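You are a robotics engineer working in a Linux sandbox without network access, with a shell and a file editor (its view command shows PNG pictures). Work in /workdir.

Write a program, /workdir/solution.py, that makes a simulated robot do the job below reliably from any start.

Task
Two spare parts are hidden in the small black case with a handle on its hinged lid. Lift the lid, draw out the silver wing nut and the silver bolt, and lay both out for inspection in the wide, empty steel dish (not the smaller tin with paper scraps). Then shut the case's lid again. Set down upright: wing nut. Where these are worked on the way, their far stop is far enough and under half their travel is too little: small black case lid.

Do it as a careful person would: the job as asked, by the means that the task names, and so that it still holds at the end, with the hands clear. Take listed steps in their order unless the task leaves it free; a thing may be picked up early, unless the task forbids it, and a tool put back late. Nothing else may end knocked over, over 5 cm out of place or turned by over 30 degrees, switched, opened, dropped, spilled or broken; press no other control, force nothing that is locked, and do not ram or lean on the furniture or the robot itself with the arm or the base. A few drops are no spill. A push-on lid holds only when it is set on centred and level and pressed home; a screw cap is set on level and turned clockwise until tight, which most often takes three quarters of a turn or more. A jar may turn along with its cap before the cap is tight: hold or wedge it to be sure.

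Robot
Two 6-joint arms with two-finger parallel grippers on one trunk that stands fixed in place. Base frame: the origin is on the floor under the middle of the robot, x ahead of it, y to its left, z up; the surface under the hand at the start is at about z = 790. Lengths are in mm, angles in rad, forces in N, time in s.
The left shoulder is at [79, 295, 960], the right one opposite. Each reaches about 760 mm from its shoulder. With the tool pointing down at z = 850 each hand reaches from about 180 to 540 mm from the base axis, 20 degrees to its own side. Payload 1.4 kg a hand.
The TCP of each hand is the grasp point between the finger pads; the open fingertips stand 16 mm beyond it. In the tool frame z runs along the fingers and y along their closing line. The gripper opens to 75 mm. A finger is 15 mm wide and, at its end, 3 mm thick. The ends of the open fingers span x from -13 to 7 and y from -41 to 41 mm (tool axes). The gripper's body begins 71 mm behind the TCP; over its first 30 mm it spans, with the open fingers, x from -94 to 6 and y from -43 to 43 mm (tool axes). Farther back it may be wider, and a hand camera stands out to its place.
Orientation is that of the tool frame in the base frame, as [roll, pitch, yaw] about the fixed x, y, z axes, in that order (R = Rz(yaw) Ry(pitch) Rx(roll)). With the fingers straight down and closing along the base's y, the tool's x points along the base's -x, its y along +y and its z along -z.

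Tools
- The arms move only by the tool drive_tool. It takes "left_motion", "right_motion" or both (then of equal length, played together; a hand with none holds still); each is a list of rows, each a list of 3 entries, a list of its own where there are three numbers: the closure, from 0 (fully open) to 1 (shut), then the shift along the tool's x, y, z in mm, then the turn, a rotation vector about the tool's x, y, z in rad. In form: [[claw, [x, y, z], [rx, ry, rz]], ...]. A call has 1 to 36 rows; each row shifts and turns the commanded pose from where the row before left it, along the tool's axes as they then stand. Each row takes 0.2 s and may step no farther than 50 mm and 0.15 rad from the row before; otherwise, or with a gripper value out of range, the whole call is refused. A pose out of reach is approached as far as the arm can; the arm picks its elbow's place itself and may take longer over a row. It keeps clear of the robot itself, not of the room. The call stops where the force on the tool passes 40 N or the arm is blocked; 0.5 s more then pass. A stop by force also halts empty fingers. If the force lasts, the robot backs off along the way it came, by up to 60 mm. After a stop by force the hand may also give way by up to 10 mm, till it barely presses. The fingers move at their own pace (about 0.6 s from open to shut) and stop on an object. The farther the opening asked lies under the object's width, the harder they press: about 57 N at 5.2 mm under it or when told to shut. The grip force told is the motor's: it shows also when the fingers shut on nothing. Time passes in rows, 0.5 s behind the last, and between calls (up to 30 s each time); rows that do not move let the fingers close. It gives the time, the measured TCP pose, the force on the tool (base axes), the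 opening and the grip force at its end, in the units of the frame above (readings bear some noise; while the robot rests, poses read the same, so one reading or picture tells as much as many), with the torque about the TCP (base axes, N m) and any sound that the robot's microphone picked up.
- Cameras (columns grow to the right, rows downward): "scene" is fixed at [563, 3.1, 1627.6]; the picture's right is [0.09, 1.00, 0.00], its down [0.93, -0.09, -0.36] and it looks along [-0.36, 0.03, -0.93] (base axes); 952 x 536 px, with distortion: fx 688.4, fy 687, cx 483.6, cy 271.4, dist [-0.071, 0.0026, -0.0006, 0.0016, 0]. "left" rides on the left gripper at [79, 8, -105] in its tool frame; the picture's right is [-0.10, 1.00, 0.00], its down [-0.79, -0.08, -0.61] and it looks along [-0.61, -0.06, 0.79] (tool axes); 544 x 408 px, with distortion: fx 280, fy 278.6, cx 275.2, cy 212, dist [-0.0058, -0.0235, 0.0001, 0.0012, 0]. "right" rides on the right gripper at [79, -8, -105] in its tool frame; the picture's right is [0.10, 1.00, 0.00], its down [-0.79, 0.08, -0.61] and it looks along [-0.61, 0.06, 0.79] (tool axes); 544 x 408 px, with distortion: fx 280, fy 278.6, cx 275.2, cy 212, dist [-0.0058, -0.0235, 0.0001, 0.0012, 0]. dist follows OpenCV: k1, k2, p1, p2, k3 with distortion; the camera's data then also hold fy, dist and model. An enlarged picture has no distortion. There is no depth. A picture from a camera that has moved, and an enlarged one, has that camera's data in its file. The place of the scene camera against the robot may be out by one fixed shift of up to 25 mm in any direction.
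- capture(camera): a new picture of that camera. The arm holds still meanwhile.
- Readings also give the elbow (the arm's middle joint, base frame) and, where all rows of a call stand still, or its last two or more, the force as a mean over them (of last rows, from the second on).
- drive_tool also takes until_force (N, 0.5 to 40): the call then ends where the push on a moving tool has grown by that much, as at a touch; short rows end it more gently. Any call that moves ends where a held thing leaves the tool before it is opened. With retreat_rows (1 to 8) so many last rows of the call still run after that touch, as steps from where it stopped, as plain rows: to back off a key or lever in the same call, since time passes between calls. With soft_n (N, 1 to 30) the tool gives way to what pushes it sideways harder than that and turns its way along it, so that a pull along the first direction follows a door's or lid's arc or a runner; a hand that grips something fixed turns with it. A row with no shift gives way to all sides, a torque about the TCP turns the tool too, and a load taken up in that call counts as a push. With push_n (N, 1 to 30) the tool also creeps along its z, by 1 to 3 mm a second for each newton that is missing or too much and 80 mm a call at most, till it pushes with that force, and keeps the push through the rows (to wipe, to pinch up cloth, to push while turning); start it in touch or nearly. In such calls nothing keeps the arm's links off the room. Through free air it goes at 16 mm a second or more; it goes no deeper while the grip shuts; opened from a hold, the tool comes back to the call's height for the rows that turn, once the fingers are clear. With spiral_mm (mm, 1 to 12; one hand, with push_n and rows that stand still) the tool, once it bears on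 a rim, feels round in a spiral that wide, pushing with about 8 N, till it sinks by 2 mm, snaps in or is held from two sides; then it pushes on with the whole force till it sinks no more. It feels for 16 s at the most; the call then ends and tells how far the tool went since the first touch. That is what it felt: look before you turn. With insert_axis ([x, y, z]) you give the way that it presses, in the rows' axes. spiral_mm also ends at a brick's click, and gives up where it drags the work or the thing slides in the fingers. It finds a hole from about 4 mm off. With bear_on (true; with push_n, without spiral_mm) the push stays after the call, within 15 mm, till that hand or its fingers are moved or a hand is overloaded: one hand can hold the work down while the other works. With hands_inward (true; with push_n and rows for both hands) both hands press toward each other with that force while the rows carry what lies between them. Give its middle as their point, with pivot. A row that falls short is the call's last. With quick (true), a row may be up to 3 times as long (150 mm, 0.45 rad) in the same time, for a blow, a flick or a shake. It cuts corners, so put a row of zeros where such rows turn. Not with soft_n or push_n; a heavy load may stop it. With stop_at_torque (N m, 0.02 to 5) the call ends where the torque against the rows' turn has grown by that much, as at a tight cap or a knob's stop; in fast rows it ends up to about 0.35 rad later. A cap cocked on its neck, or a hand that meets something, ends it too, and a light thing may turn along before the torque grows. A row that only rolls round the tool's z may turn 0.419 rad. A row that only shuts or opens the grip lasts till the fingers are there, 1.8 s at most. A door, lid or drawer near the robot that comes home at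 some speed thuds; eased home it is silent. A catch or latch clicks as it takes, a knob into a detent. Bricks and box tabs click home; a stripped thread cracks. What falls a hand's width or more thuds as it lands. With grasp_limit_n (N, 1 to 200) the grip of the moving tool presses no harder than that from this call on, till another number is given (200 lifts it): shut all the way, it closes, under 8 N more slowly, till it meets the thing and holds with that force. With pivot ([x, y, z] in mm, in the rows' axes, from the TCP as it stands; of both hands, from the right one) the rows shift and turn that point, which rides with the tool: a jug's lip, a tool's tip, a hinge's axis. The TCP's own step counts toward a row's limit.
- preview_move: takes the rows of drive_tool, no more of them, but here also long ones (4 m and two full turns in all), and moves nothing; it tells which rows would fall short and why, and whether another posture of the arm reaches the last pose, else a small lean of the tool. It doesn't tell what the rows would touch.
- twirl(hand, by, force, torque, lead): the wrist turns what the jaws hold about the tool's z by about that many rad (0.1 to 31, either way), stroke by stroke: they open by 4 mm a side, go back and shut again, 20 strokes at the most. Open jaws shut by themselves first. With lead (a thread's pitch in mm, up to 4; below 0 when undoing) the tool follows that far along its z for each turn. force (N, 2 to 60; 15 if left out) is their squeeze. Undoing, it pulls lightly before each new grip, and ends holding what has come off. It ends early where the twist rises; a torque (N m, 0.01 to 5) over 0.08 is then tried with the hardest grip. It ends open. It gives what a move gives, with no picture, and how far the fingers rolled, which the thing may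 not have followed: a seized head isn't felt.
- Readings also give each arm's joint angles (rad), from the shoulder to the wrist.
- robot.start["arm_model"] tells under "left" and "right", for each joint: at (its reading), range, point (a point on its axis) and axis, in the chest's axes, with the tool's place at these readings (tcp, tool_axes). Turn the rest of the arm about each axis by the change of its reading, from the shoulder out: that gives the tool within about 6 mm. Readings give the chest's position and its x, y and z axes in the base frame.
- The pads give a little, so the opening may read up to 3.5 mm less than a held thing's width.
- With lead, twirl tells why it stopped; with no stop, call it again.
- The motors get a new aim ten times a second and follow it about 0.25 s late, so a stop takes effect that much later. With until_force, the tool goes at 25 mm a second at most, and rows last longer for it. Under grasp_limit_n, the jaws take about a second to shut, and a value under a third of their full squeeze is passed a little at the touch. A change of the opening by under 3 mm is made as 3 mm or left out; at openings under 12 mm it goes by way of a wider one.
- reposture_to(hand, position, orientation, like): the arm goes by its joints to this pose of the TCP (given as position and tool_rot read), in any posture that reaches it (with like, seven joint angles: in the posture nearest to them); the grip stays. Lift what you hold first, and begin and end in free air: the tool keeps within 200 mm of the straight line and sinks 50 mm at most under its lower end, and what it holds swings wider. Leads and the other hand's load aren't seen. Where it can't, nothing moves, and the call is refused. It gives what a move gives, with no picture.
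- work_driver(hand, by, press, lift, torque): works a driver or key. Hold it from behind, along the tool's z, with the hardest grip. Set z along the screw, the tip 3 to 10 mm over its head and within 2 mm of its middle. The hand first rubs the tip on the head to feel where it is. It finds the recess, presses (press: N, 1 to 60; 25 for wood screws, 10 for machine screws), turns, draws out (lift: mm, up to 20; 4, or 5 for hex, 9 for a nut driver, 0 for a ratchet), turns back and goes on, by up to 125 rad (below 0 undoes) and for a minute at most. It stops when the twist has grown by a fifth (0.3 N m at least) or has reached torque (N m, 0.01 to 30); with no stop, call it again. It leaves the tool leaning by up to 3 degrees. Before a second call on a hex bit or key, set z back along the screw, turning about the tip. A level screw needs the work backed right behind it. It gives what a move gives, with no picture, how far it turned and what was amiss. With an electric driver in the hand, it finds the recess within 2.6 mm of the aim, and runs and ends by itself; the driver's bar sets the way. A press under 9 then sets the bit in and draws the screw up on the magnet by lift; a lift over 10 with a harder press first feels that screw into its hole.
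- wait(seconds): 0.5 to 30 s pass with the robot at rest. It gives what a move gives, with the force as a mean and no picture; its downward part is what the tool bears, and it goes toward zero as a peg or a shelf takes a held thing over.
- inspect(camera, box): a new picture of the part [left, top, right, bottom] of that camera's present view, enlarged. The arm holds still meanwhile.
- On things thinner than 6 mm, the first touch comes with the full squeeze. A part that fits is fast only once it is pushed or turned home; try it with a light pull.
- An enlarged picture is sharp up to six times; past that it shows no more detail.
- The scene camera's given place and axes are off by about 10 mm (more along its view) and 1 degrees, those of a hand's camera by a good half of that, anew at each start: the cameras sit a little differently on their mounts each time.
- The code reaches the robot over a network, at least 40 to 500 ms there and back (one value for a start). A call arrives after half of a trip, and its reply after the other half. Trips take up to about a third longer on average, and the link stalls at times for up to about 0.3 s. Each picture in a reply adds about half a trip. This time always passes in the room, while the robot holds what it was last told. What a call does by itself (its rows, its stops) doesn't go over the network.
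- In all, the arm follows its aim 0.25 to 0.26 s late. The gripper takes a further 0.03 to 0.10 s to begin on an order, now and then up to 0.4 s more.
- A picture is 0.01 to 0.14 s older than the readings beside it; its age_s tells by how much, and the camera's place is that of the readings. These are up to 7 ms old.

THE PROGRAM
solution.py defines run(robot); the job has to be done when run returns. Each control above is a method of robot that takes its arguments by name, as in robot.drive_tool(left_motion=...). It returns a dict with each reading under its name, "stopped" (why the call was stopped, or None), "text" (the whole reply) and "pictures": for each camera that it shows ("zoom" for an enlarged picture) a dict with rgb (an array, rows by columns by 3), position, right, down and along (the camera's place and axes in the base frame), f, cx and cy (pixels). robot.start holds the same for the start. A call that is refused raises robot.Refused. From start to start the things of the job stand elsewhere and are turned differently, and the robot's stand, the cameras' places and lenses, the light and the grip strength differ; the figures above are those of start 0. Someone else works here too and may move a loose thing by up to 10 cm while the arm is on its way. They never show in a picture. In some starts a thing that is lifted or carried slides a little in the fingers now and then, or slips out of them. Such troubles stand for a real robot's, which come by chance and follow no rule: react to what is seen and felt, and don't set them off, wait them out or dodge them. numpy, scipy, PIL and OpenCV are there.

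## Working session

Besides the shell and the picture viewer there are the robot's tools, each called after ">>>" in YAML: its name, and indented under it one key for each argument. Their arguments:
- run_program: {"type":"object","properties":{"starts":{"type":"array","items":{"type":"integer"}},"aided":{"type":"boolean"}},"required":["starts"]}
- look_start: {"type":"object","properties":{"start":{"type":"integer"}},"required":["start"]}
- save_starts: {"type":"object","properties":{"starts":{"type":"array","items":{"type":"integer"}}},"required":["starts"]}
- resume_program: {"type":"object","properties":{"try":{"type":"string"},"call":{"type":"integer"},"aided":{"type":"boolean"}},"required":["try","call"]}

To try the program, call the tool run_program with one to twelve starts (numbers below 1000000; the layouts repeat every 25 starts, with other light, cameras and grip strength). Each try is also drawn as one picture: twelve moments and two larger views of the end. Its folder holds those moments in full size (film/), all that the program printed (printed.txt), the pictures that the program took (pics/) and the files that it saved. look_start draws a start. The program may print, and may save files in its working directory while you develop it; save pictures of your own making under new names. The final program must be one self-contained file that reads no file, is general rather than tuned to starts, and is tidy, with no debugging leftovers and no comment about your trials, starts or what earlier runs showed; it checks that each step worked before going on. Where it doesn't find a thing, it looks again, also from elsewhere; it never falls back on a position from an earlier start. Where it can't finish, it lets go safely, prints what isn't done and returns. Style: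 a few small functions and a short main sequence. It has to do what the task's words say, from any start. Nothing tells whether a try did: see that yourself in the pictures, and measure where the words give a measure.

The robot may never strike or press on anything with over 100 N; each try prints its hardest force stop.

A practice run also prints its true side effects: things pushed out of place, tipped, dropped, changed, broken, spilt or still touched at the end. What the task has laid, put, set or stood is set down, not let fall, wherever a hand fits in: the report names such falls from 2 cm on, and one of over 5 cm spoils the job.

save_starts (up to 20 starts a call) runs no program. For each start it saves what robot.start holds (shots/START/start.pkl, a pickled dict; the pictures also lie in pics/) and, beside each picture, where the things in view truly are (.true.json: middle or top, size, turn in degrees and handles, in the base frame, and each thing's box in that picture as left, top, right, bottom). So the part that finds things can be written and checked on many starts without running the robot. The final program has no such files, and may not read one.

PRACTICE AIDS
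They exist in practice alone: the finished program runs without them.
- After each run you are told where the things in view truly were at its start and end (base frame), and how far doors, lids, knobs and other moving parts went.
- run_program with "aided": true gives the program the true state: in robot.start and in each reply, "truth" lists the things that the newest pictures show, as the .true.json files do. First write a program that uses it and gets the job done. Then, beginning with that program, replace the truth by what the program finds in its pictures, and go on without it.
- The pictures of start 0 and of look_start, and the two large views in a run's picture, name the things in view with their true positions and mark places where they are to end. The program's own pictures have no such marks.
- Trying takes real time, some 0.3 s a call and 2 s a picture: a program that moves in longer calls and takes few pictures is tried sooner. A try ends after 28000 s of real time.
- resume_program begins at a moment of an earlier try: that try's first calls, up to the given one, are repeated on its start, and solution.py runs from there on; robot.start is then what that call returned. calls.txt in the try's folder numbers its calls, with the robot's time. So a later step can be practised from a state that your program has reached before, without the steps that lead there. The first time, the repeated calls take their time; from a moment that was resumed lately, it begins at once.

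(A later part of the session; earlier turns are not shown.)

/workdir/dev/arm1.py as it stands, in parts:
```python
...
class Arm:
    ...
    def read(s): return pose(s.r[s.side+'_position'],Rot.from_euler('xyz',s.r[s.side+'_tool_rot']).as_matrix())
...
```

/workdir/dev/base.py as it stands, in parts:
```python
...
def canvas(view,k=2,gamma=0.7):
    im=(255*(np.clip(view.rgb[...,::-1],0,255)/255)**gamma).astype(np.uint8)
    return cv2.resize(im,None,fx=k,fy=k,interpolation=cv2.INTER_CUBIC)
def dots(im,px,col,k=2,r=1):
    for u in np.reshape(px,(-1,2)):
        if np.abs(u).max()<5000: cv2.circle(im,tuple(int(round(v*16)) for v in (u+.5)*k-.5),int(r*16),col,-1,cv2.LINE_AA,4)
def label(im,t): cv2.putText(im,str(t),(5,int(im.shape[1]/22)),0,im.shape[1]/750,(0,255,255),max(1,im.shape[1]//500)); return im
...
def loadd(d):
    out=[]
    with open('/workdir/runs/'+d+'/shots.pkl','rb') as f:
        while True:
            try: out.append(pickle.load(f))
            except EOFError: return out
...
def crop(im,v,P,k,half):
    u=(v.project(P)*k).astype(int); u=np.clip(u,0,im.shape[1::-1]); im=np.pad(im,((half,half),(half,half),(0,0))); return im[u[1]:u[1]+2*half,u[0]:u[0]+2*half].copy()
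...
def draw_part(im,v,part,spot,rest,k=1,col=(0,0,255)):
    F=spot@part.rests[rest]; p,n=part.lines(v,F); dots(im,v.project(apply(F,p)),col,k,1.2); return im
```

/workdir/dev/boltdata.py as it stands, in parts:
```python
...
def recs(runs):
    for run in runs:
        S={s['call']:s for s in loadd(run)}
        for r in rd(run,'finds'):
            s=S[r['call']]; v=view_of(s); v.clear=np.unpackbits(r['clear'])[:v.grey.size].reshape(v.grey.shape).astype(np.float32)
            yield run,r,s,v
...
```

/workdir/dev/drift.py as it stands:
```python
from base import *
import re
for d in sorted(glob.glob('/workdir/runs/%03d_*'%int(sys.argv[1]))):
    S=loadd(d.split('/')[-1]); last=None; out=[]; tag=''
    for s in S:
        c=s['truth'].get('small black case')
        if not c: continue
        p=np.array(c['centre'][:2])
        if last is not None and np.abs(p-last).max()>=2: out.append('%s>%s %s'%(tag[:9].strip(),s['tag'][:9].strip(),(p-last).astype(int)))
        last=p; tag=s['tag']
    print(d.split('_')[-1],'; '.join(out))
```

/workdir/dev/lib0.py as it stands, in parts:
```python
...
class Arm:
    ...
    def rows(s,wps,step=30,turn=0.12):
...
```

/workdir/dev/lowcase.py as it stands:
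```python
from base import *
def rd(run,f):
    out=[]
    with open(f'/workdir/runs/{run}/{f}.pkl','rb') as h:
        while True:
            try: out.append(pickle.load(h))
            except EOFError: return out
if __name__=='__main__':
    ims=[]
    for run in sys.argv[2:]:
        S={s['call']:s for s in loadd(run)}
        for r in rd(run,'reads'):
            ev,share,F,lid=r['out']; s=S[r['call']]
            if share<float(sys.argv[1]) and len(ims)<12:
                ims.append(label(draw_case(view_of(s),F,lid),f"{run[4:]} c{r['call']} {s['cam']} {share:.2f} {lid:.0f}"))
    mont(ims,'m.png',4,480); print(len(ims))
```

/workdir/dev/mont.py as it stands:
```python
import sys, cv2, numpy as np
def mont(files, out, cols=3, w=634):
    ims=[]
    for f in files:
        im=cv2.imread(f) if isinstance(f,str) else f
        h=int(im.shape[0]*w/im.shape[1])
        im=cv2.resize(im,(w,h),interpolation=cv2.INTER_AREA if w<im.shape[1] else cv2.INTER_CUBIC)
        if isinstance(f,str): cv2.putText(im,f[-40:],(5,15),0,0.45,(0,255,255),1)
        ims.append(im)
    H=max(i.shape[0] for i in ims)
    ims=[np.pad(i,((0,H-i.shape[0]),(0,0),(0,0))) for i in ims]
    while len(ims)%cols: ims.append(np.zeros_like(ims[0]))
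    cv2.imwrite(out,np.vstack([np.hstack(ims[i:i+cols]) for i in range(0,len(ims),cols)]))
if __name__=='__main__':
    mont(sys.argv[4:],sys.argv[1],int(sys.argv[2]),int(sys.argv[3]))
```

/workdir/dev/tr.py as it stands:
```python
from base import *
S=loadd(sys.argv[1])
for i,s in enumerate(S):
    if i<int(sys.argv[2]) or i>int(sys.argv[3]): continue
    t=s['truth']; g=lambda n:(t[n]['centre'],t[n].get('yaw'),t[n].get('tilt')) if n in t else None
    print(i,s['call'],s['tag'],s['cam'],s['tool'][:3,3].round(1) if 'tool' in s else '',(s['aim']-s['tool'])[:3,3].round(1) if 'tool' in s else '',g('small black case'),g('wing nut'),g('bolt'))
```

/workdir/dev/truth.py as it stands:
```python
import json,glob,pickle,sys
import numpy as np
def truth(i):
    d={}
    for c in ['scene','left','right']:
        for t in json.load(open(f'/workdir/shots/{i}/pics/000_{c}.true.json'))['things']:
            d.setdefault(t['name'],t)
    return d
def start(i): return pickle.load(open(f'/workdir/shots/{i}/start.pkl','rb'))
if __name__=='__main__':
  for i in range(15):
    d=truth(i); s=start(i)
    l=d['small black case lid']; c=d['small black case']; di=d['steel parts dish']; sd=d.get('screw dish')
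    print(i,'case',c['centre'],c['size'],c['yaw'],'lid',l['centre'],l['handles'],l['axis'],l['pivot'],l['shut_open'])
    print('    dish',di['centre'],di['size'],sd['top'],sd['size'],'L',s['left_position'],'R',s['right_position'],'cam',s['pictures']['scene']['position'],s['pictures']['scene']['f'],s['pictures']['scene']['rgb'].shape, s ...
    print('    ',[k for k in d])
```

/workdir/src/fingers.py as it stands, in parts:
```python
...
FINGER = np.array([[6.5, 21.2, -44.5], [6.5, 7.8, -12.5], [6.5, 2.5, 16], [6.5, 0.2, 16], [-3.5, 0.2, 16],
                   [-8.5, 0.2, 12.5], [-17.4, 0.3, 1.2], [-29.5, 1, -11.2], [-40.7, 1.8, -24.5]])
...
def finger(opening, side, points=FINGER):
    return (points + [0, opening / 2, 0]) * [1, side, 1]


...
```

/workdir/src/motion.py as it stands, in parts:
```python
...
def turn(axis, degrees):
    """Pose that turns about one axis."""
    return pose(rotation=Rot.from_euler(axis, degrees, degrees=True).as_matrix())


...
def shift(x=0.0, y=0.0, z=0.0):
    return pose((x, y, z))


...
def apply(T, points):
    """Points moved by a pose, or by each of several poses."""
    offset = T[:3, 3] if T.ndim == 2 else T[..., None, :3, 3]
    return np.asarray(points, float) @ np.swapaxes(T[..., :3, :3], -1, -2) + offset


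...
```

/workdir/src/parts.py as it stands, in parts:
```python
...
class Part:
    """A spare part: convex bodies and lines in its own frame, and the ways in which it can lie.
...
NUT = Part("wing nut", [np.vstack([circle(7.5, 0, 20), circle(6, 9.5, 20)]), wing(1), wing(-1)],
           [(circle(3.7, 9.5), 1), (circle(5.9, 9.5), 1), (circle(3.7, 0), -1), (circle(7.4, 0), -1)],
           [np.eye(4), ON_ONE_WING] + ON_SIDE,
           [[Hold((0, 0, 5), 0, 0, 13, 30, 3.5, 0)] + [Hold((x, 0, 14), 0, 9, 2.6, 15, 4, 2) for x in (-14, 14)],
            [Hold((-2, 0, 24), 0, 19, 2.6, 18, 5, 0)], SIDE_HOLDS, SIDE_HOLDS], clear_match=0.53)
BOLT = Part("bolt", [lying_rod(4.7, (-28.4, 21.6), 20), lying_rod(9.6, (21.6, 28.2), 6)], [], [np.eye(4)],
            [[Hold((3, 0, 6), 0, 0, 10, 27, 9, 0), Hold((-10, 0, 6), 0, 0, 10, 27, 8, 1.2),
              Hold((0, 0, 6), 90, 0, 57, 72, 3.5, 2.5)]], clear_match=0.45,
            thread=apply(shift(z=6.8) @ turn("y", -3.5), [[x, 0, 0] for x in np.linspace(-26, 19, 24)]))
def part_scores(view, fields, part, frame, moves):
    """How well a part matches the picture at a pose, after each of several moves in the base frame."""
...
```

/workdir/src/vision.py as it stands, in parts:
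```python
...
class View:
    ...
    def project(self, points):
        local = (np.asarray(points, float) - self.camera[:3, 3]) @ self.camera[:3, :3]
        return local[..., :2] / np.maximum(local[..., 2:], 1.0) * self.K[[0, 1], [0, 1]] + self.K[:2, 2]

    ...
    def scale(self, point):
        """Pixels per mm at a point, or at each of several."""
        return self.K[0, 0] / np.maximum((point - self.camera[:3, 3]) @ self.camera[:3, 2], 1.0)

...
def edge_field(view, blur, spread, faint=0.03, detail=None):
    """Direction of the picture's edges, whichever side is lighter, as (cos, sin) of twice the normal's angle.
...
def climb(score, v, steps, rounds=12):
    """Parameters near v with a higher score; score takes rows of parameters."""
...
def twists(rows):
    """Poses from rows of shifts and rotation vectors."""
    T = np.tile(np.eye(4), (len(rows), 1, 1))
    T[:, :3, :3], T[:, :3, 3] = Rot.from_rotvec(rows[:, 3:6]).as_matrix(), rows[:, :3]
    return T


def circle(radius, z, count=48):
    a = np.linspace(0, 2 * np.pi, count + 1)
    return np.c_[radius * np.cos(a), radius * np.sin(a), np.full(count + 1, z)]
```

>>> run_program:
  starts: [33,60,61,62]
  aided: true

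```text
start 33: the program ran to its end; ended at 1029 s after 600 calls; force stops 0; side effects: wing nut tipped; parts case was pushed out of place; picture: runs/029_start33/film.png
truly, at the start (base frame, mm): small black case lid middle [401.0, 100.0, 835.0], turned to -0.0 degrees (shut 0.0, open 100.0); screw dish top [320.0, -167.0, 804.0], turned 153.0 degrees; steel parts dish middle [320.0, -167.0, 811.0], turned 153.0 degrees; small black case middle [400.0, 100.0, 808.0], turned -90.0 degrees; short white plate middle [565.0, 330.0, 795.0], turned 1.0 degrees; batch card middle [565.0, 40.0, 791.0], turned -87.0 degrees; scrap tin middle [580.0, -250.0, 820.0], turned -90.0 degrees
truly, at the end (base frame, mm): small black case lid middle [463.0, 96.0, 835.0], turned to -0.0 degrees (shut 0.0, open 100.0); wing nut middle [319.0, -211.0, 809.0], turned 114.0 degrees; screw dish top [320.0, -167.0, 804.0], turned 153.0 degrees; bolt middle [311.0, -147.0, 813.0], turned -163.0 degrees; steel parts dish middle [320.0, -167.0, 811.0], turned 153.0 degrees; short white plate middle [565.0, 330.0, 795.0], turned 1.0 degrees; scrap tin middle [580.0, -250.0, 820.0], turned -90.0 degrees
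truly, parts that move: small black case lid turns from 0 (shut) to 100 (open) degrees: -0 at the start, -0 to 100 on the way, -0 at the end; start button slides from 0 (shut) to 5 (open) mm: -0 at the start, -0 to -0 on the way, -0 at the end; jog button slides from 0 (shut) to 5 (open) mm: -0 at the start, -0 to -0 on the way, -0 at the end; stop button slides from 0 (shut) to 5 (open) mm: -0 at the start, -0 to -0 on the way, -0 at the end
DROPS 33 [('wing nut', [np.str_('travel'), 0.6332175131358729]), ('bolt', [np.str_('travel'), 0.3661121204739817])]
LOCATED wing nut ('case', array([ -1.9, -35.4,   3.6]), -93, 0) truth [  1. -35.  -4.] -90.0 0
DROPPED wing nut travel 0.63 [329.5 -78.5 870.9]
Trouble: dropped.
LOCATED wing nut ('table', array([ -66. , -158.1,    1.7]), -62, 0) truth [ -62. -157.   -8.] -65.0 0
DROPPED bolt travel 0.37 [360.8  18.8 871.7]
Trouble: dropped.
LOCATED bolt ('table', array([-82.3,   9.4,  -1.5]), -40, 0) truth [-78.  11. -12.] 142.0 120
Trouble: the right arm was stopped: stopped in row 13 (right hand): the held thing left the tool; the commanded pose is now the measured one.
LOCATED bolt ('table', array([-24.3, -86.8,   1.6]), -21, 0) truth [-24. -89. -10.] 166.0 60
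Trouble: the right arm was stopped: stopped in row 6 (right hand): the held thing left the tool; the commanded pose is now the measured one.
LOCATED bolt None truth [-101. -279.    5.] 174.0 0
Trouble: the bolt is not to be seen.
LOCATED bolt ('dish', array([-101.3, -281.1,   15.7]), -1, 0) truth [-101. -279.    5.] 174.0 0
   [call 285 heard: thud]
LOCATED wing nut None truth [-122. -310.    1.] 114.0 114
Trouble: the case is not where it was.
   [call 340 heard: thud]
LOCATED wing nut None truth [-143. -307.    1.] 114.0 114
Trouble: the wing nut is not to be seen.
LOCATED wing nut None truth [-143. -307.    1.] 114.0 114
Trouble: the wing nut is not to be seen.
LOCATED wing nut None truth [-143. -307.    1.] 114.0 114
Trouble: the wing nut is not to be seen.
LOCATED wing nut None truth [-143. -307.    1.] 114.0 114
Trouble: the wing nut is not to be seen.
LOCATED wing nut None truth [-143. -307.    1.] 114.0 114
Trouble: the wing nut is not to be seen.
LOCATED wing nut None truth [-143. -307.    1.] 114.0 114
Trouble: the wing nut is not to be seen.
   [call 590 heard: thud]
Not done: the wing nut is not laid out in the dish.
cpu 290

start 60: the program ran to its end; ended at 246 s after 201 calls; force stops 0; side effects: none; picture: runs/029_start60/film.png
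truly, at the start (base frame, mm): small black case lid middle [401.0, 150.0, 835.0], turned to -0.0 degrees (shut 0.0, open 100.0); screw dish top [366.0, -109.0, 804.0], turned 158.0 degrees; steel parts dish middle [366.0, -109.0, 811.0], turned 158.0 degrees; small black case middle [400.0, 150.0, 808.0], turned -90.0 degrees; short white plate middle [565.0, 380.0, 795.0], turned 1.0 degrees; liner paper wad middle [560.0, -191.0, 801.0]; batch card middle [565.0, 90.0, 791.0], turned -87.0 degrees; scrap tin middle [580.0, -200.0, 820.0], turned -90.0 degrees; liner paper wad middle [578.0, -220.0, 803.0]; liner paper wad middle [599.0, -193.0, 799.0]
truly, at the end (base frame, mm): small black case lid middle [413.0, 149.0, 835.0], turned to -0.0 degrees (shut 0.0, open 100.0); wing nut middle [348.0, -87.0, 814.0], turned -60.0 degrees; screw dish top [366.0, -109.0, 804.0], turned 158.0 degrees; bolt middle [377.0, -132.0, 813.0], turned 22.0 degrees; small black case middle [413.0, 149.0, 808.0], turned -89.0 degrees; short white plate middle [565.0, 380.0, 795.0], turned 1.0 degrees; steel parts dish middle [366.0, -109.0, 811.0], turned 158.0 degrees
truly, parts that move: small black case lid turns from 0 (shut) to 100 (open) degrees: -0 at the start, -0 to 100 on the way, -0 at the end; start button slides from 0 (shut) to 5 (open) mm: -0 at the start, -0 to -0 on the way, -0 at the end
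DROPS 60 [('wing nut', [np.str_('lift'), 0.17307443311075388]), ('bolt', [np.str_('lift'), 0.9919177931063146])]
LOCATED wing nut ('case', array([  0.5, -35.2,   5.3]), 91, 0) truth [  0. -35.  -4.] -90.0 0
DROPPED wing nut lift 0.5 [392.1 123.9 821.4]
Trouble: dropped.
DROPPED bolt lift 1.0 [391.1 191.5 858.7]
Trouble: dropped.
LOCATED bolt ('case', array([-10. ,  20.7,   3.3]), 99, 0) truth [-10.  21.  -5.] -83.0 0
   [call 190 heard: thud]
Done.
cpu 33

start 61: the program ran to its end; ended at 838 s after 569 calls; force stops 0; side effects: none; picture: runs/029_start61/film.png
truly, at the start (base frame, mm): small black case lid middle [451.0, 100.0, 835.0], turned to -0.0 degrees (shut 0.0, open 100.0); screw dish top [414.0, -225.0, 804.0], turned 92.0 degrees; small black case middle [450.0, 100.0, 808.0], turned -90.0 degrees; steel parts dish middle [414.0, -225.0, 811.0], turned 92.0 degrees; batch card middle [615.0, 40.0, 791.0], turned -87.0 degrees; short white plate middle [615.0, 330.0, 795.0], turned 1.0 degrees; liner paper wad middle [610.0, -241.0, 801.0]
truly, at the end (base frame, mm): small black case lid middle [454.0, 100.0, 835.0], turned to -0.0 degrees (shut 0.0, open 100.0); wing nut middle [411.0, -204.0, 814.0], turned 23.0 degrees; screw dish top [414.0, -225.0, 804.0], turned 92.0 degrees; bolt middle [411.0, -249.0, 809.0], turned -177.0 degrees; steel parts dish middle [414.0, -225.0, 811.0], turned 92.0 degrees
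truly, parts that move: small black case lid turns from 0 (shut) to 100 (open) degrees: -0 at the start, -0 to 100 on the way, -0 at the end
DROPS 61 [('wing nut', [np.str_('travel'), 0.8061452754634265]), ('bolt', [np.str_('travel'), 0.7527816110595592])]
LOCATED wing nut ('case', array([  0.7, -36.5,   4.4]), 89, 0) truth [  0. -35.  -4.] -89.0 0
DROPPED wing nut travel 0.81 [ 409.6 -194.6  867.1]
Trouble: dropped.
LOCATED wing nut ('dish', array([ -31.2, -298.7,   16.8]), -160, 2) truth [ -31. -305.    1.] -156.0 114
Trouble: the wing nut is not where it was set down.
LOCATED wing nut ('table', array([ -45.7, -186.5,   -0.3]), -63, 3) truth [ -46. -177.  -12.] -61.0 90
Trouble: the fingers did not shut on the wing nut.
LOCATED wing nut ('table', array([ -51.7, -196.9,    0.5]), -108, 2) truth [ -50. -189.  -12.] -105.0 90
Trouble: the wing nut is not where it was set down.
LOCATED wing nut ('table', array([ -66.9, -125.6,   -0.7]), 43, 3) truth [ -77. -109.  -13.] 40.0 114
Trouble: the fingers did not shut on the wing nut.
DROPPED bolt travel 0.75 [407.4 -44.9 862.4]
Trouble: dropped.
LOCATED bolt ('table', array([ -48.2, -122.1,    0. ]), 102, 0) truth [ -53. -107.  -13.] -76.0 172
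LOCATED wing nut ('table', array([ -80.2, -131.7,    0.1]), 74, 3) truth [ -90. -118.  -13.] 73.0 114
Trouble: the fingers did not shut on the wing nut.
LOCATED wing nut ('table', array([ -69.1, -119.1,   -1.7]), 53, 2) truth [ -81. -103.  -13.] 46.0 114
Trouble: the fingers did not shut on the wing nut.
LOCATED wing nut None truth [ -71. -102.  -12.] 21.0 90
Trouble: the wing nut is not to be seen.
LOCATED wing nut ('table', array([ -61.9, -118.8,   -3.6]), 17, 2) truth [ -71. -102.  -12.] 21.0 90
   [call 558 heard: thud]
Done.
cpu 226

start 62: the program ran to its end; ended at 867 s after 521 calls; force stops 0; side effects: wing nut tipped; wing nut on the floor; wing nut was dropped, not set down; picture: runs/029_start62/film.png
truly, at the start (base frame, mm): small black case lid middle [451.0, 150.0, 835.0], turned to -0.0 degrees (shut 0.0, open 100.0); screw dish top [377.0, -75.0, 804.0], turned 12.0 degrees; steel parts dish middle [377.0, -75.0, 811.0], turned 12.0 degrees; small black case middle [450.0, 150.0, 808.0], turned -90.0 degrees; short white plate middle [615.0, 380.0, 795.0], turned 1.0 degrees; batch card middle [615.0, 90.0, 791.0], turned -87.0 degrees; liner paper wad middle [610.0, -191.0, 801.0]; scrap tin middle [630.0, -200.0, 820.0], turned -90.0 degrees; liner paper wad middle [628.0, -220.0, 803.0]; liner paper wad middle [649.0, -193.0, 799.0]
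truly, at the end (base frame, mm): small black case lid middle [458.0, 150.0, 835.0], turned to -0.0 degrees (shut 0.0, open 100.0); screw dish top [377.0, -75.0, 804.0], turned 12.0 degrees; bolt middle [408.0, 106.0, 818.0], turned 136.0 degrees; steel parts dish middle [377.0, -75.0, 811.0], turned 12.0 degrees
truly, parts that move: small black case lid turns from 0 (shut) to 100 (open) degrees: -0 at the start, -0 to 100 on the way, -0 at the end
DROPS 62 [('wing nut', [np.str_('travel'), 0.7856073084129023]), ('bolt', [np.str_('travel'), 0.3946770298867528])]
LOCATED wing nut ('case', array([  0.6, -35.5,   3.2]), 92, 0) truth [  0. -35.  -4.] -88.0 0
DROPPED wing nut travel 0.79 [397.9 -19.4 871.6]
Trouble: dropped.
LOCATED wing nut ('dish', array([-116.8, -199.4,   16.5]), 139, 3) truth [-115. -202.    1.] -35.0 114
Trouble: the wing nut is not where it was set down.
LOCATED wing nut ('table', array([-109.7,   37.1,    1.1]), 124, 3) truth [-110.   39.  -13.] -52.0 114
Trouble: the fingers did not shut on the wing nut.
LOCATED wing nut ('table', array([-112.1,   28.2,    1. ]), 87, 3) truth [-116.   31.  -13.] -90.0 114
Trouble: the fingers did not shut on the wing nut.
LOCATED wing nut ('table', array([-93.2, -87. ,   3.3]), 109, 2) truth [-99. -91. -13.] -66.0 114
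Trouble: the fingers did not shut on the wing nut.
Trouble: the fingers did not shut on the bolt.
   [call 263 heard: thud, thud, thud, thud]
LOCATED bolt ('case', array([-12.9,  29.8,   6.3]), 91, 0) truth [-12.  30.  -5.] -88.0 0
DROPPED bolt travel 0.39 [441.  107.5 870.6]
Trouble: dropped.
LOCATED bolt None truth [-48. -44.  10.] 136.0 94
Trouble: the bolt is not to be seen.
LOCATED bolt None truth [-48. -44.  10.] 136.0 94
Trouble: the bolt is not to be seen.
LOCATED bolt None truth [-48. -44.  10.] 136.0 94
Trouble: the bolt is not to be seen.
LOCATED wing nut ('table', array([-36.1, -56.5,   2.6]), -52, 3) truth [-322.  698. -803.] 58.0 114
Trouble: the wing nut is not where it was.
LOCATED wing nut None truth [-322.  698. -803.] 58.0 114
Trouble: the wing nut is not to be seen.
   [call 512 heard: thud]
Not done: the wing nut is not laid out in the dish; the bolt is not laid out in the dish.
cpu 210
```

```bash
cd /workdir; grep -v "^> view\|^> survey\|  case \|  dish \|table place" runs/029_start61/log.txt | sed "s/('bolt', \[[^)]*)\(, \)\?//" | cut -c1-150 | sed -n 20,100p
```

```text
  part wing nut case 8 0 0.58 [456.4  38.4 798.4] 88 0
  miss 0.7 -1.1
  grip 11.4
  lifted 11.4
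   truth [('wing nut', [445.0, 60.0, 840.0], -91.0, 1, [830.0, 850.0])]
> place  call 55
DROPPED wing nut travel 0.81 [ 409.6 -194.6  867.1]
   truth [('wing nut', [421.0, -205.0, 809.0], -156.0, 114, [800.0, 819.0])]
Trouble: dropped.
> locate wing nut call 61
  part wing nut dish 54 None 0.54 [ 409.3 -214.1  805.1] -160 2
  part wing nut dish 14 None 0.58 [ 408.3 -214.1  806.8] -160 2
LOCATED wing nut ('dish', array([ -31.2, -298.7,   16.8]), -160, 2) truth [ -31. -305.    1.] -156.0 114
grasp wing nut right (0, 9, 5) [180.   5. -90.] [ 400. -100.] 2
> pick wing nut call 65
  part wing nut dish 24 2 0.44 [ 413.2 -213.7  806.7] -158 2
  part wing nut dish 8 2 0.43 [ 415.4 -215.1  806.1] -157 2
  touch -2.6 reading [ 0.1 -0.9  2.3]
  part wing nut dish 11 2 0.46 [ 418.  -216.2  803.2] -157 2
  miss 2.0 2.9
  grip 36.4
  lifted 36.4
   truth [('wing nut', [416.0, -206.0, 851.0], -158.0, 100, [842.0, 860.0])]
> place  call 87
  touched 0.4 [-0.7  0.3 -0.3] 36.4
  part wing nut table 18 None 0.5 [ 396.1 -102.4  791. ] -64 2
   truth [('wing nut', [406.0, -77.0, 796.0], -61.0, 90, [790.0, 802.0])]
Trouble: the wing nut is not where it was set down.
> locate wing nut call 104
  part wing nut table 42 None 0.16 [190.6 475.4 789.7] -64 3
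  part wing nut table 42 None 0.48 [ 393.6 -102.4  790.5] -63 2
  part wing nut table 14 None 0.53 [ 393.5 -102.5  791. ] -63 2
  part wing nut table 42 None 0.52 [ 393.9 -102.6  790.5] -64 2
  part wing nut table 14 None 0.53 [ 393.8 -102.   789.7] -63 3
LOCATED wing nut ('table', array([ -45.7, -186.5,   -0.3]), -63, 3) truth [ -46. -177.  -12.] -61.0 90
grasp wing nut left (0, 9, 5) [-165.9    4.9  -88.8] [400. 240.] 3
> pick wing nut call 118
  part wing nut table 24 3 0.53 [388.6 -95.8 791.3] -63 3
  part wing nut table 8 3 0.5 [389.7 -96.  791.4] -62 3
  touch 2.3 reading [-1.2  0.4 -9.4]
  part wing nut table 10 3 0.42 [387.9 -96.7 793.7] -62 3
  miss -3.0 -0.8
  grip 0.0
   truth [('wing nut', [402.0, -89.0, 796.0], -105.0, 90, [790.0, 802.0])]
Trouble: the fingers did not shut on the wing nut.
> locate wing nut call 140
  part wing nut table 42 None 0.62 [ 387.8 -112.3  790.2] -108 2
  part wing nut table 14 None 0.63 [ 387.7 -112.3  790.5] -108 2
LOCATED wing nut ('table', array([ -51.7, -196.9,    0.5]), -108, 2) truth [ -50. -189.  -12.] -105.0 90
grasp wing nut right (0, 1.5, 5) [180.   5.  -0.] [400. -40.] 2
> pick wing nut call 146
  part wing nut table 24 2 0.69 [ 390.7 -112.3  791.6] -104 2
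  part wing nut table 8 2 0.61 [ 392.4 -109.7  790.1] -101 2
  touch 2.9 reading [ 0.1  0.2 -3. ]
  part wing nut table 11 2 0.62 [ 394.5 -110.4  792.9] -102 2
  miss 0.0 -2.2
  grip 10.7
  lifted 10.4
   truth [('wing nut', [397.0, -91.0, 848.0], -116.0, 89, [839.0, 856.0])]
> place  call 164
  touched 4.5 [-0.6  0.2 -4.5] 10.4
  part wing nut table 18 None 0.69 [399.5 -39.  788.7] -149 2
   truth [('wing nut', [405.0, -23.0, 796.0], -154.0, 90, [790.0, 802.0])]
grasp wing nut right (0, 9, 5) [180.   5. -90.] [380. -40.] 2
> pick wing nut call 177
  part wing nut table 24 2 0.53 [401.7 -41.8 788.9] -156 2
  part wing nut table 8 2 0.47 [404.  -40.3 788.9] -157 2
  touch 3.4 reading [ 0.1  0.4 -3.7]
  part wing nut table 11 2 0.52 [403.6 -36.7 792. ] -157 2
  miss -3.2 0.6
  grip 36.4
  lifted 36.4
   truth [('wing nut', [398.0, -26.0, 846.0], -157.0, 90, [839.0, 853.0])]
> place  call 194
  touched 4.1 [-1.  -0.2 -4. ] 36.4
  part wing nut table 18 None 0.51 [376.9 -41.4 790.2] 39 3
   truth [('wing nut', [375.0, -9.0, 795.0], 40.0, 114, [786.0, 805.0])]
Trouble: the wing nut is not where it was set down.
> locate wing nut call 210
  part wing nut table 42 None 0.59 [372.6 -41.2 789.4] 42 3
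  part wing nut table 14 None 0.6 [372.6 -41.1 789.3] 43 3
```

```bash
cd /workdir/dev; cat > sides.py <<'E'
from boltdata import *
def side_recs(runs):
    for run,r,s,v in recs(runs):
        t=s['truth'].get('wing nut')
        if r['part']!='bolt' and t and t['tilt']>60 and t['centre'][2]>700 and np.linalg.norm(r['ground'][:2,3]-t['centre'][:2])<r['reach']+25: yield run,r,s,v,t
if __name__=='__main__':
    ims=[]; seen=set()
    for run,r,s,v,t in side_recs(sys.argv[1:]):
        k=(run,t['yaw'],r['reach']<12)
        if k in seen or r['reach']>20: continue
        seen.add(k); spot,rest,sc=r['out']
        im=draw_part(canvas(v,1,.9),v,NUT,spot,rest); ims.append(label(crop(im,v,spot[:3,3]+(0,0,6),1,150),f"{run[9:]} c{r['call']} {sc:.2f} r{rest} t{t['tilt']}"))
    mont(ims[:24],'m.png',8,240); print(len(ims))
E
python3 sides.py 029_start61 029_start62 029_start33; python3 - <<'E'
from base import *
S=loadd('029_start61'); print([s['truth']['wing nut'] for s in S if 'wing nut' in s['truth']][0]);print([s['truth']['bolt'] for s in S if 'bolt' in s['truth']][0])
E
```

```text
26
{'name': 'wing nut', 'centre': [452.0, 65.0, 804.0], 'size': [38.0, 12.0, 19.0], 'yaw': -89.0, 'tilt': 0, 'foot_top_z': [794.0, 813.0]}
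{'name': 'bolt', 'centre': [451.0, 130.0, 803.0], 'size': [58.0, 20.0, 17.0], 'yaw': -90.0, 'tilt': 0, 'foot_top_z': [794.0, 811.0]}
```

View /workdir/dev/m.png

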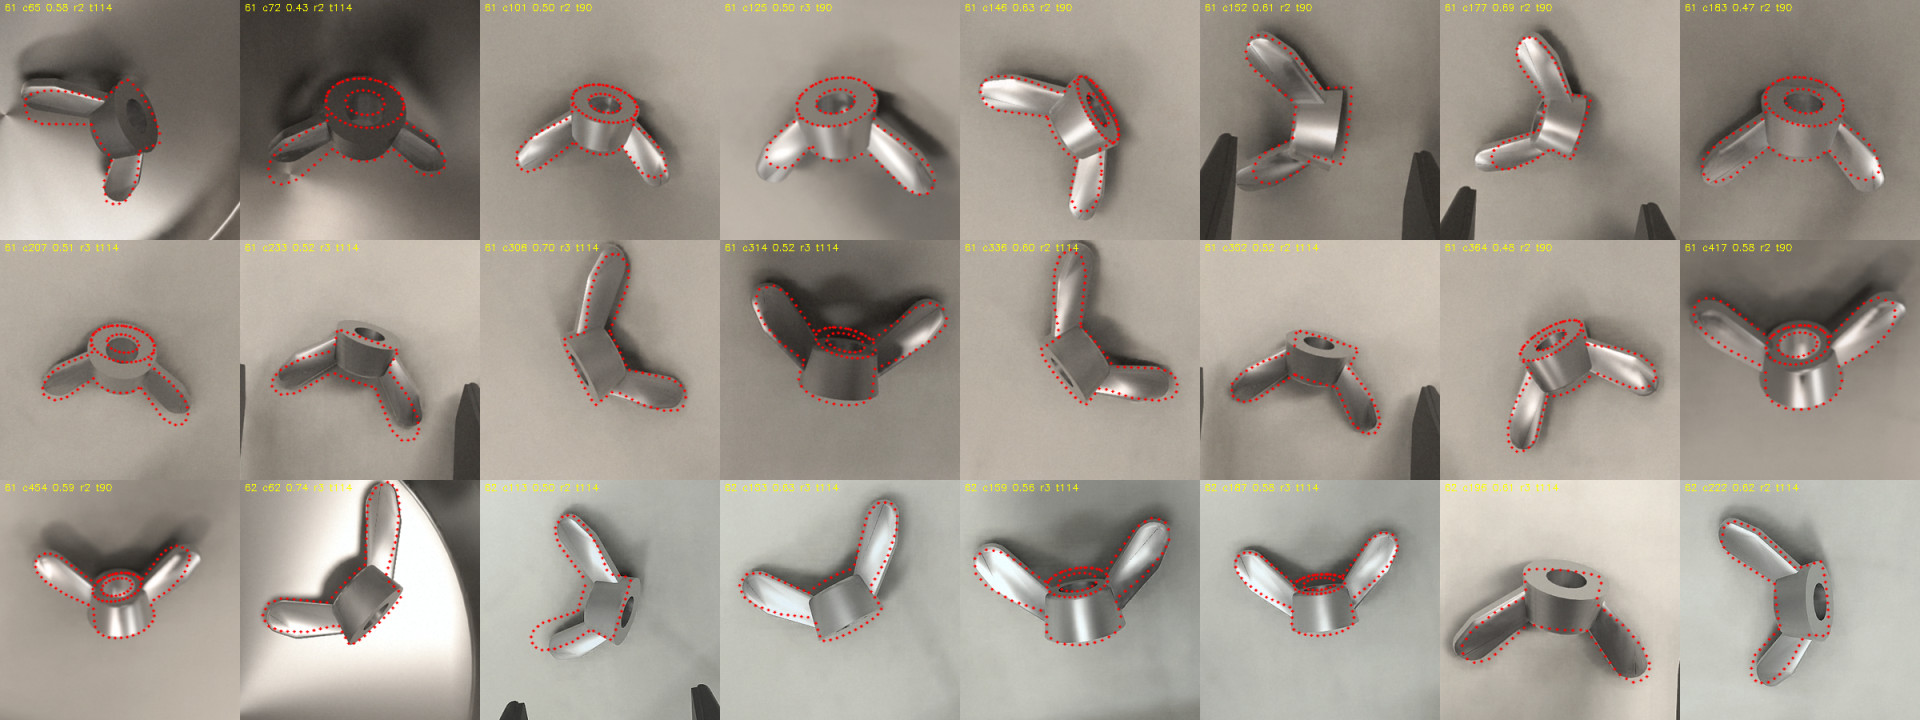

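```bash
cd /workdir/dev; cat > fitnut.py <<'E'
from sides import *
def make(p):
    shape=p[:16].reshape(8,2); th,r0,r1,h,bore=p[16:21]
    wing=lambda s:np.array([[s*x,y,z] for x,z in shape for y in (-th,th)])
    return Part('n',[np.vstack([circle(r0,0,20),circle(r1,h,20)]),wing(1),wing(-1)],[(circle(bore,h),1),(circle(r1-.1,h),1),(circle(bore,0),-1),(circle(r0-.1,0),-1)],R,[],.5)
R=[np.eye(4),shift(z=6)@turn('x',-90)@shift(z=-5),shift(z=7.5)@turn('x',-114)@shift(z=-5)]
p=np.r_[np.ravel([(6, 4.5), (13, 9), (17, 13), (18.4, 15.8), (18, 18), (15.5, 19), (12.5, 17.6), (5.3, 9.5)]),1.3,7.5,6,9.5,3.7]
D=[]; seen=set()
for run,r,s,v,t in side_recs(['029_start61','029_start62','029_start33']):
    k=(run,t['yaw'],r['reach']<12)
    if k in seen or r['reach']>20 or r['out'][1]<2: continue
    seen.add(k); D.append([v,r['out'][0],1 if t['tilt']<100 else 2])
n=0
for run,r,s,v in recs(['028_start38','028_start50','028_start54','028_start56','028_start7']):
    if r['part']!='bolt' and r['out'][2]>.6 and r['out'][1]==0:
        n+=1
        if n%3==0: D.append([v,r['out'][0],0])
for d in D:
    mm=d[0].scale(d[1][:3,3]); d.append([edge_field(d[0],.5*mm,.3*mm)])
I=np.eye(4)[None]
def refit(P):
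    for d in D:
        v,spot,rest,f=d; sight=spot[:3,3]-v.camera[:3,3]; sight=inv(spot)[:3,:3]@sight/abs(sight@spot[:3,2])
        moved=lambda rows: spot@twists(np.c_[rows[:,:2],0*rows[:,:3],rows[:,2]]+np.outer(rows[:,3],np.r_[sight,0,0,0]))
        x,b=climb(lambda rows:part_scores(v,f,P,spot@R[rest],moved(rows)@inv(spot))-.002*(rows[:,3]/3)**2,np.zeros(4),[1,1,.05,3]); d[1]=moved(x[None])[0]
def scores(P): return np.array([part_scores(v,f,P,spot@R[rest],I)[0] for v,spot,rest,f in D])
K=np.array([d[2] for d in D])
for it,step in enumerate((.8,.6,.5,.4,.3,.2)):
    refit(make(p)); sc=scores(make(p)); best=sc.mean(); print(it,[sc[K==k].mean().round(3) for k in range(3)],[sc[K==k].min().round(2) for k in range(3)],flush=True)
    for i in range(len(p)):
        for s in (step,-step):
            q=p.copy(); q[i]+=s*(.4 if i>15 else 1); b=scores(make(q)).mean()
            if b>best: p,best=q,b; break
print(p.round(1).tolist()); P=make(p); refit(P)
mont([label(crop(draw_part(canvas(v,1,.9),v,P,spot,rest),v,spot[:3,3]+(0,0,6),1,150),f'{s:.2f} r{rest}') for (v,spot,rest,f),s in list(zip(D,scores(P)))[::2]][:16],'m.png',8,240)
E
export OMP_NUM_THREADS=1 OPENBLAS_NUM_THREADS=1; time python3 fitnut.py
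```

```text
0 [np.float32(0.752), np.float32(0.575), np.float32(0.641)] [np.float32(0.65), np.float32(0.45), np.float32(0.35)]
1 [np.float32(0.756), np.float32(0.61), np.float32(0.676)] [np.float32(0.68), np.float32(0.49), np.float32(0.36)]
2 [np.float32(0.757), np.float32(0.613), np.float32(0.687)] [np.float32(0.67), np.float32(0.5), np.float32(0.37)]
3 [np.float32(0.758), np.float32(0.613), np.float32(0.687)] [np.float32(0.68), np.float32(0.5), np.float32(0.37)]
4 [np.float32(0.758), np.float32(0.612), np.float32(0.687)] [np.float32(0.68), np.float32(0.5), np.float32(0.37)]
5 [np.float32(0.757), np.float32(0.613), np.float32(0.688)] [np.float32(0.68), np.float32(0.5), np.float32(0.37)]
[6.8, 3.1, 13.8, 9.0, 17.0, 12.9, 18.4, 15.8, 18.0, 18.0, 14.9, 19.0, 12.5, 17.6, 5.3, 9.5, 1.3, 7.8, 6.0, 9.2, 4.0]
real	0m12.514s
user	0m12.173s
sys	0m0.315s
```

View /workdir/dev/m.png

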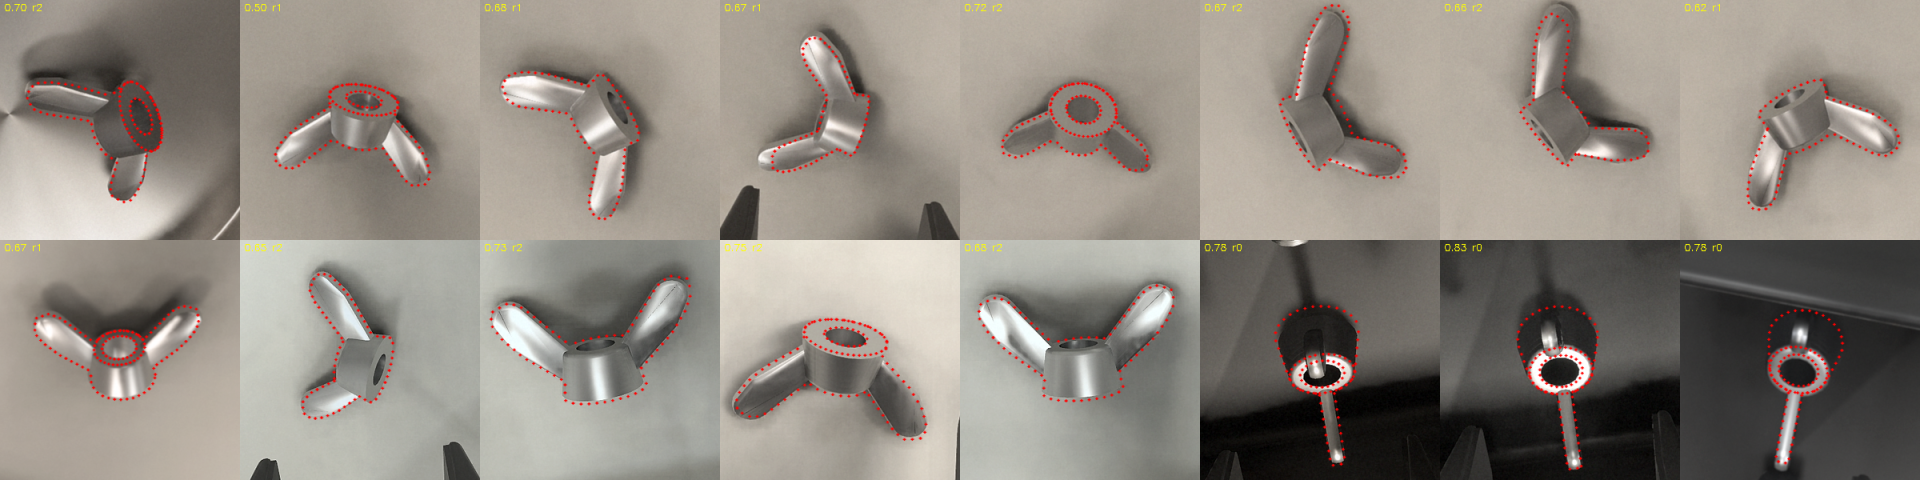

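```bash
cd /workdir/dev; cat > pregrip.py <<'E'
from boltdata import *
# pregrip.py runs...: the last picture before each grip of a part that is not upright or failed
import re
ims=[]
for run in sys.argv[2:]:
    L=open(f'/workdir/runs/{run}/log.txt').read().split('\n'); F=[(r,s,v) for _,r,s,v in recs([run])]; k=-1; miss=''
    for l in L:
        if l.startswith('  part'): k+=1
        if l.startswith('  miss'): miss=l[7:]
        if l.startswith('  grip'):
            r,s,v=F[k]; g=float(l.split()[1]); P=NUT if r['part']!='bolt' else BOLT
            if eval(sys.argv[1]):
                im=canvas(v,1,.9); tilt=s['truth'][P.name]['tilt']
                for side in (-1,1): dots(im,v.project(apply(v.tool,finger(s['opening'],side,FINGER[3:6]))),(0,255,0),1,2)
                lean=np.degrees(np.arctan2(-v.tool[2,0],-v.tool[2,2]))
                ims.append(label(im,f"{run[9:]} c{r['call']} g{g} t{tilt} m{miss} l{lean:.0f}"))
mont(ims[:15],'m.png',5,384); print(len(ims))
E
python3 pregrip.py "g<1 or g>14" 029_start61 029_start62; python3 tr.py 029_start62 0 200 | awk '$2>215 && $2<275' | cut -c1-200
```

```text
11
55 216 view_dish  right [ 158.  -517.1  926.3] [ 2.  -2.9 -1.3] ([457.0, 150.0, 808.0], -87.0, 0) ([358.0, 59.0, 795.0], -66.0, 114) ([455.0, 180.0, 803.0], -88.0, 0)
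56 219 view_case  left [473.4 184.2 942.8] [7.5 1.4 2.2] ([457.0, 150.0, 808.0], -87.0, 0) ([358.0, 59.0, 795.0], -66.0, 114) ([455.0, 180.0, 803.0], -88.0, 0)
57 221 view_case  left [381.6  71.9 926.8] [ 2.4  0.1 -1.8] ([457.0, 150.0, 808.0], -87.0, 0) ([358.0, 59.0, 795.0], -66.0, 114) ([455.0, 180.0, 803.0], -88.0, 0)
58 222 view_case  left [381.6  71.9 926.8] [ 2.4  0.1 -1.8] ([457.0, 150.0, 808.0], -87.0, 0) ([358.0, 59.0, 795.0], -66.0, 114) ([455.0, 180.0, 803.0], -88.0, 0)
59 224 pick wing nut left [374.5  67.4 867.2] [4.  2.6 2.7] ([457.0, 150.0, 808.0], -87.0, 0) ([358.0, 59.0, 795.0], -66.0, 114) ([455.0, 180.0, 803.0], -88.0, 0)
60 228 pick wing nut left [377.8  66.1 835.8] [ 1.6  4.  -5. ] ([457.0, 150.0, 808.0], -87.0, 0) ([358.0, 59.0, 795.0], -66.0, 114) ([455.0, 180.0, 803.0], -88.0, 0)
61 238 pick wing nut left [379.1  64.1 809.8] [ 0.9  4.1 -9.3] ([457.0, 150.0, 808.0], -87.0, 0) ([358.0, 59.0, 795.0], -66.0, 114) ([455.0, 180.0, 803.0], -88.0, 0)
62 243 pick bolt left [480.2 190.5 870. ] [ 1.7 -0.7 -0.1] ([457.0, 150.0, 808.0], -87.0, 0) ([457.0, 181.0, 858.0], -41.0, 88) ([455.0, 180.0, 803.0], -88.0, 0)
63 244 pick bolt left [480.2 190.5 869.2] [ 1.7 -0.7 -0.1] ([457.0, 150.0, 808.0], -87.0, 0) ([457.0, 181.0, 858.0], -41.0, 88) ([455.0, 180.0, 803.0], -88.0, 0)
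64 248 pick bolt left [482.9 187.4 835. ] [-1.7  1.7 -4. ] ([457.0, 150.0, 808.0], -87.0, 0) ([459.0, 178.0, 823.0], -37.0, 87) ([455.0, 180.0, 803.0], -88.0, 0)
65 256 pick bolt left [483.9 187.5 818.7] [-3.9  3.6 -9.5] ([457.0, 150.0, 808.0], -87.0, 0) ([460.0, 178.0, 807.0], -41.0, 91) ([452.0, 179.0, 803.0], -90.0, 1)
66 262 survey  scene   ([457.0, 150.0, 808.0], -87.0, 0) ([166.0, 452.0, 971.0], -136.0, 87) ([445.0, 180.0, 803.0], -88.0, 0)
67 264 view_case  left [475.3 186.2 941.5] [ 5.7 -0.7  3.5] ([457.0, 150.0, 808.0], -87.0, 0) ([134.0, 848.0, 5.0], 58.0, 114) ([445.0, 180.0, 803.0], -88.0, 0)
68 265 view_case  left [475.3 185.7 941.7] [ 5.7 -0.7  3.5] ([457.0, 150.0, 808.0], -87.0, 0) ([134.0, 848.0, 5.0], 58.0, 114) ([445.0, 180.0, 803.0], -88.0, 0)
69 266 view_case  left [475.3 185.7 941.7] [ 5.7 -0.7  3.5] ([457.0, 150.0, 808.0], -87.0, 0) ([134.0, 848.0, 5.0], 58.0, 114) ([445.0, 180.0, 803.0], -88.0, 0)
70 267 view_case  left [475.3 185.7 941.7] [ 5.7 -0.7  3.5] ([457.0, 150.0, 808.0], -87.0, 0) ([134.0, 848.0, 5.0], 58.0, 114) ([445.0, 180.0, 803.0], -88.0, 0)
71 269 pick bolt left [472.  194.  871.6] [ 3.9  0.9 -1.7] ([457.0, 150.0, 808.0], -87.0, 0) ([134.0, 848.0, 5.0], 58.0, 114) ([445.0, 180.0, 803.0], -88.0, 0)
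72 270 pick bolt left [472.  194.  869.3] [ 3.9  0.9 -1.7] ([457.0, 150.0, 808.0], -87.0, 0) ([134.0, 848.0, 5.0], 58.0, 114) ([445.0, 180.0, 803.0], -88.0, 0)
73 274 pick bolt left [477.8 194.  839.5] [-1.2  2.2 -5.3] ([457.0, 150.0, 808.0], -87.0, 0) ([134.0, 848.0, 5.0], 58.0, 114) ([445.0, 180.0, 803.0], -88.0, 0)
```

View /workdir/dev/m.png

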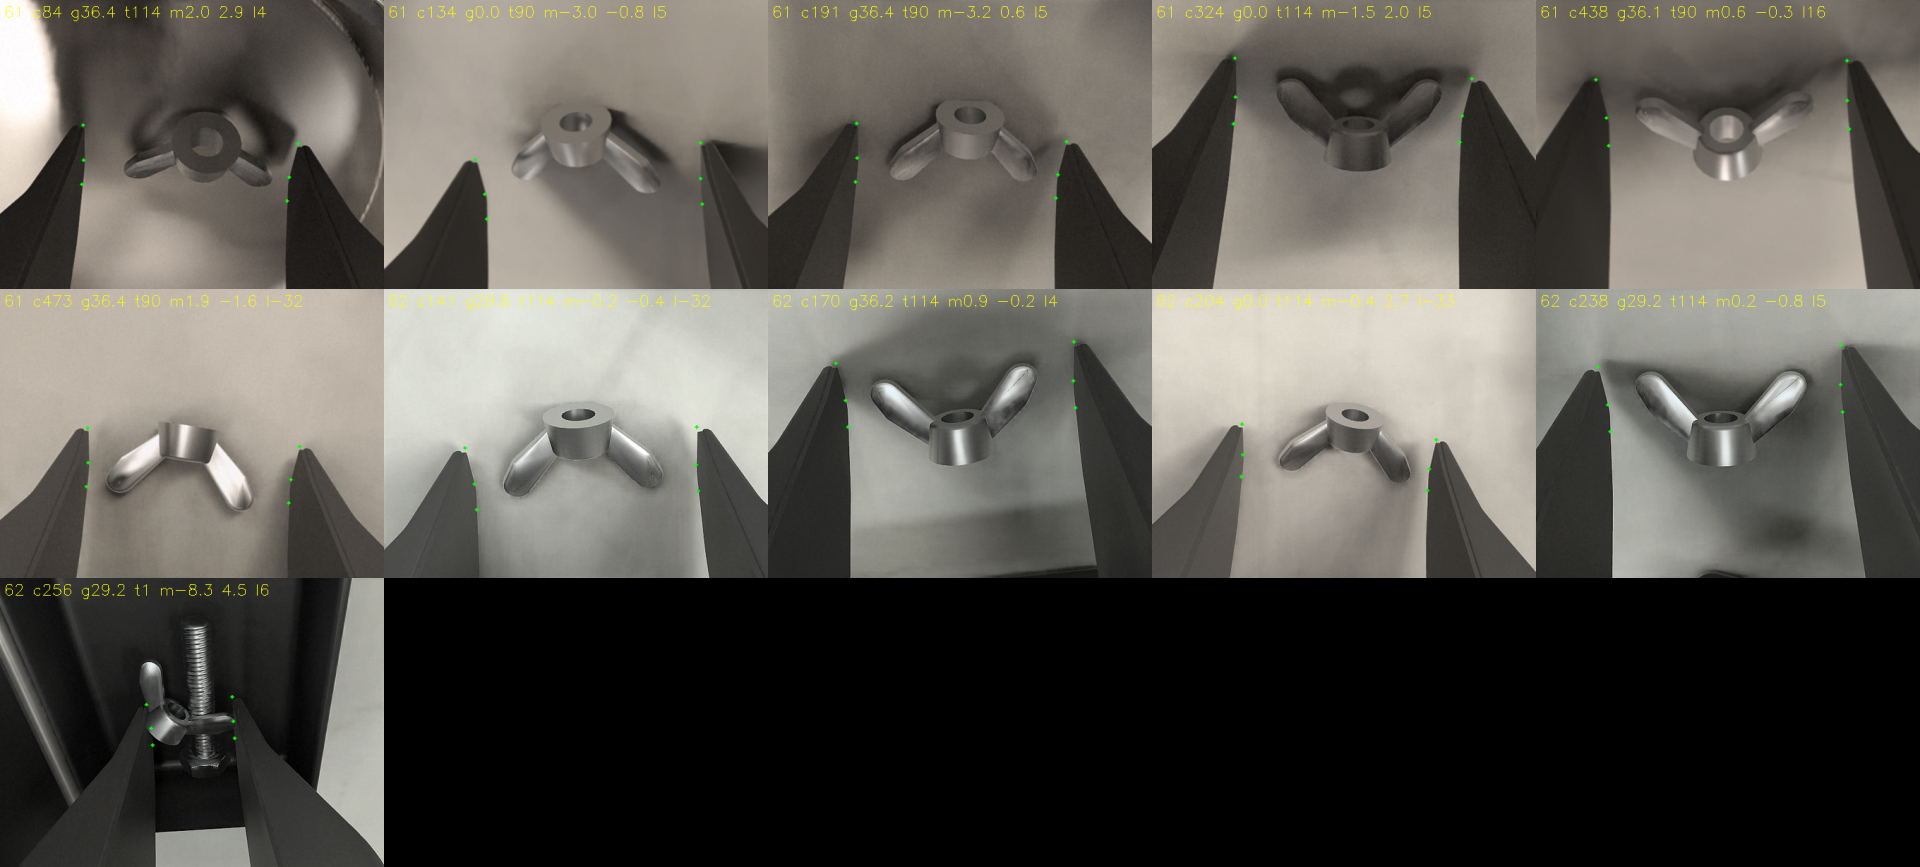

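```bash
cd /workdir
cd dev; python3 drift.py 029_start33 | cut -c1-1200; grep -n "lidtruth\|Trouble" ../runs/029_start33/log.txt | sed -n 1,22p | cut -c1-120
```

```text
11:   lidtruth 79.6 [401.0, 100.0, 808.0]
14:   lidtruth 100.0 [401.0, 100.0, 808.0]
38:Trouble: dropped.
79:Trouble: dropped.
107:Trouble: the right arm was stopped: stopped in row 13 (right hand): the held thing left the tool; the commanded pose
132:Trouble: the right arm was stopped: stopped in row 6 (right hand): the held thing left the tool; the commanded pose 
168:Trouble: the bolt is not to be seen.
198:   lidtruth 77.9 [406.0, 101.0, 808.0]
203:   lidtruth -0.0 [409.0, 101.0, 808.0]
250:   lidtruth 21.6 [441.0, 99.0, 808.0]
252:Trouble: the case is not where it was.
284:   lidtruth 81.4 [461.0, 96.0, 808.0]
287:   lidtruth 100.0 [462.0, 96.0, 808.0]
294:Trouble: the wing nut is not to be seen.
330:Trouble: the wing nut is not to be seen.
367:Trouble: the wing nut is not to be seen.
406:Trouble: the wing nut is not to be seen.
442:Trouble: the wing nut is not to be seen.
483:Trouble: the wing nut is not to be seen.
488:   lidtruth 77.6 [462.0, 96.0, 808.0]
493:   lidtruth -0.0 [462.0, 96.0, 808.0]Traceback (most recent call last):
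  File "/workdir/dev/drift.py", line 3, in <module>
    for d in sorted(glob.glob('/workdir/runs/%03d_*'%int(sys.argv[1]))):
                                                     ~~~^^^^^^^^^^^^^
ValueError: invalid literal for int() with base 10: '029_start33'
```

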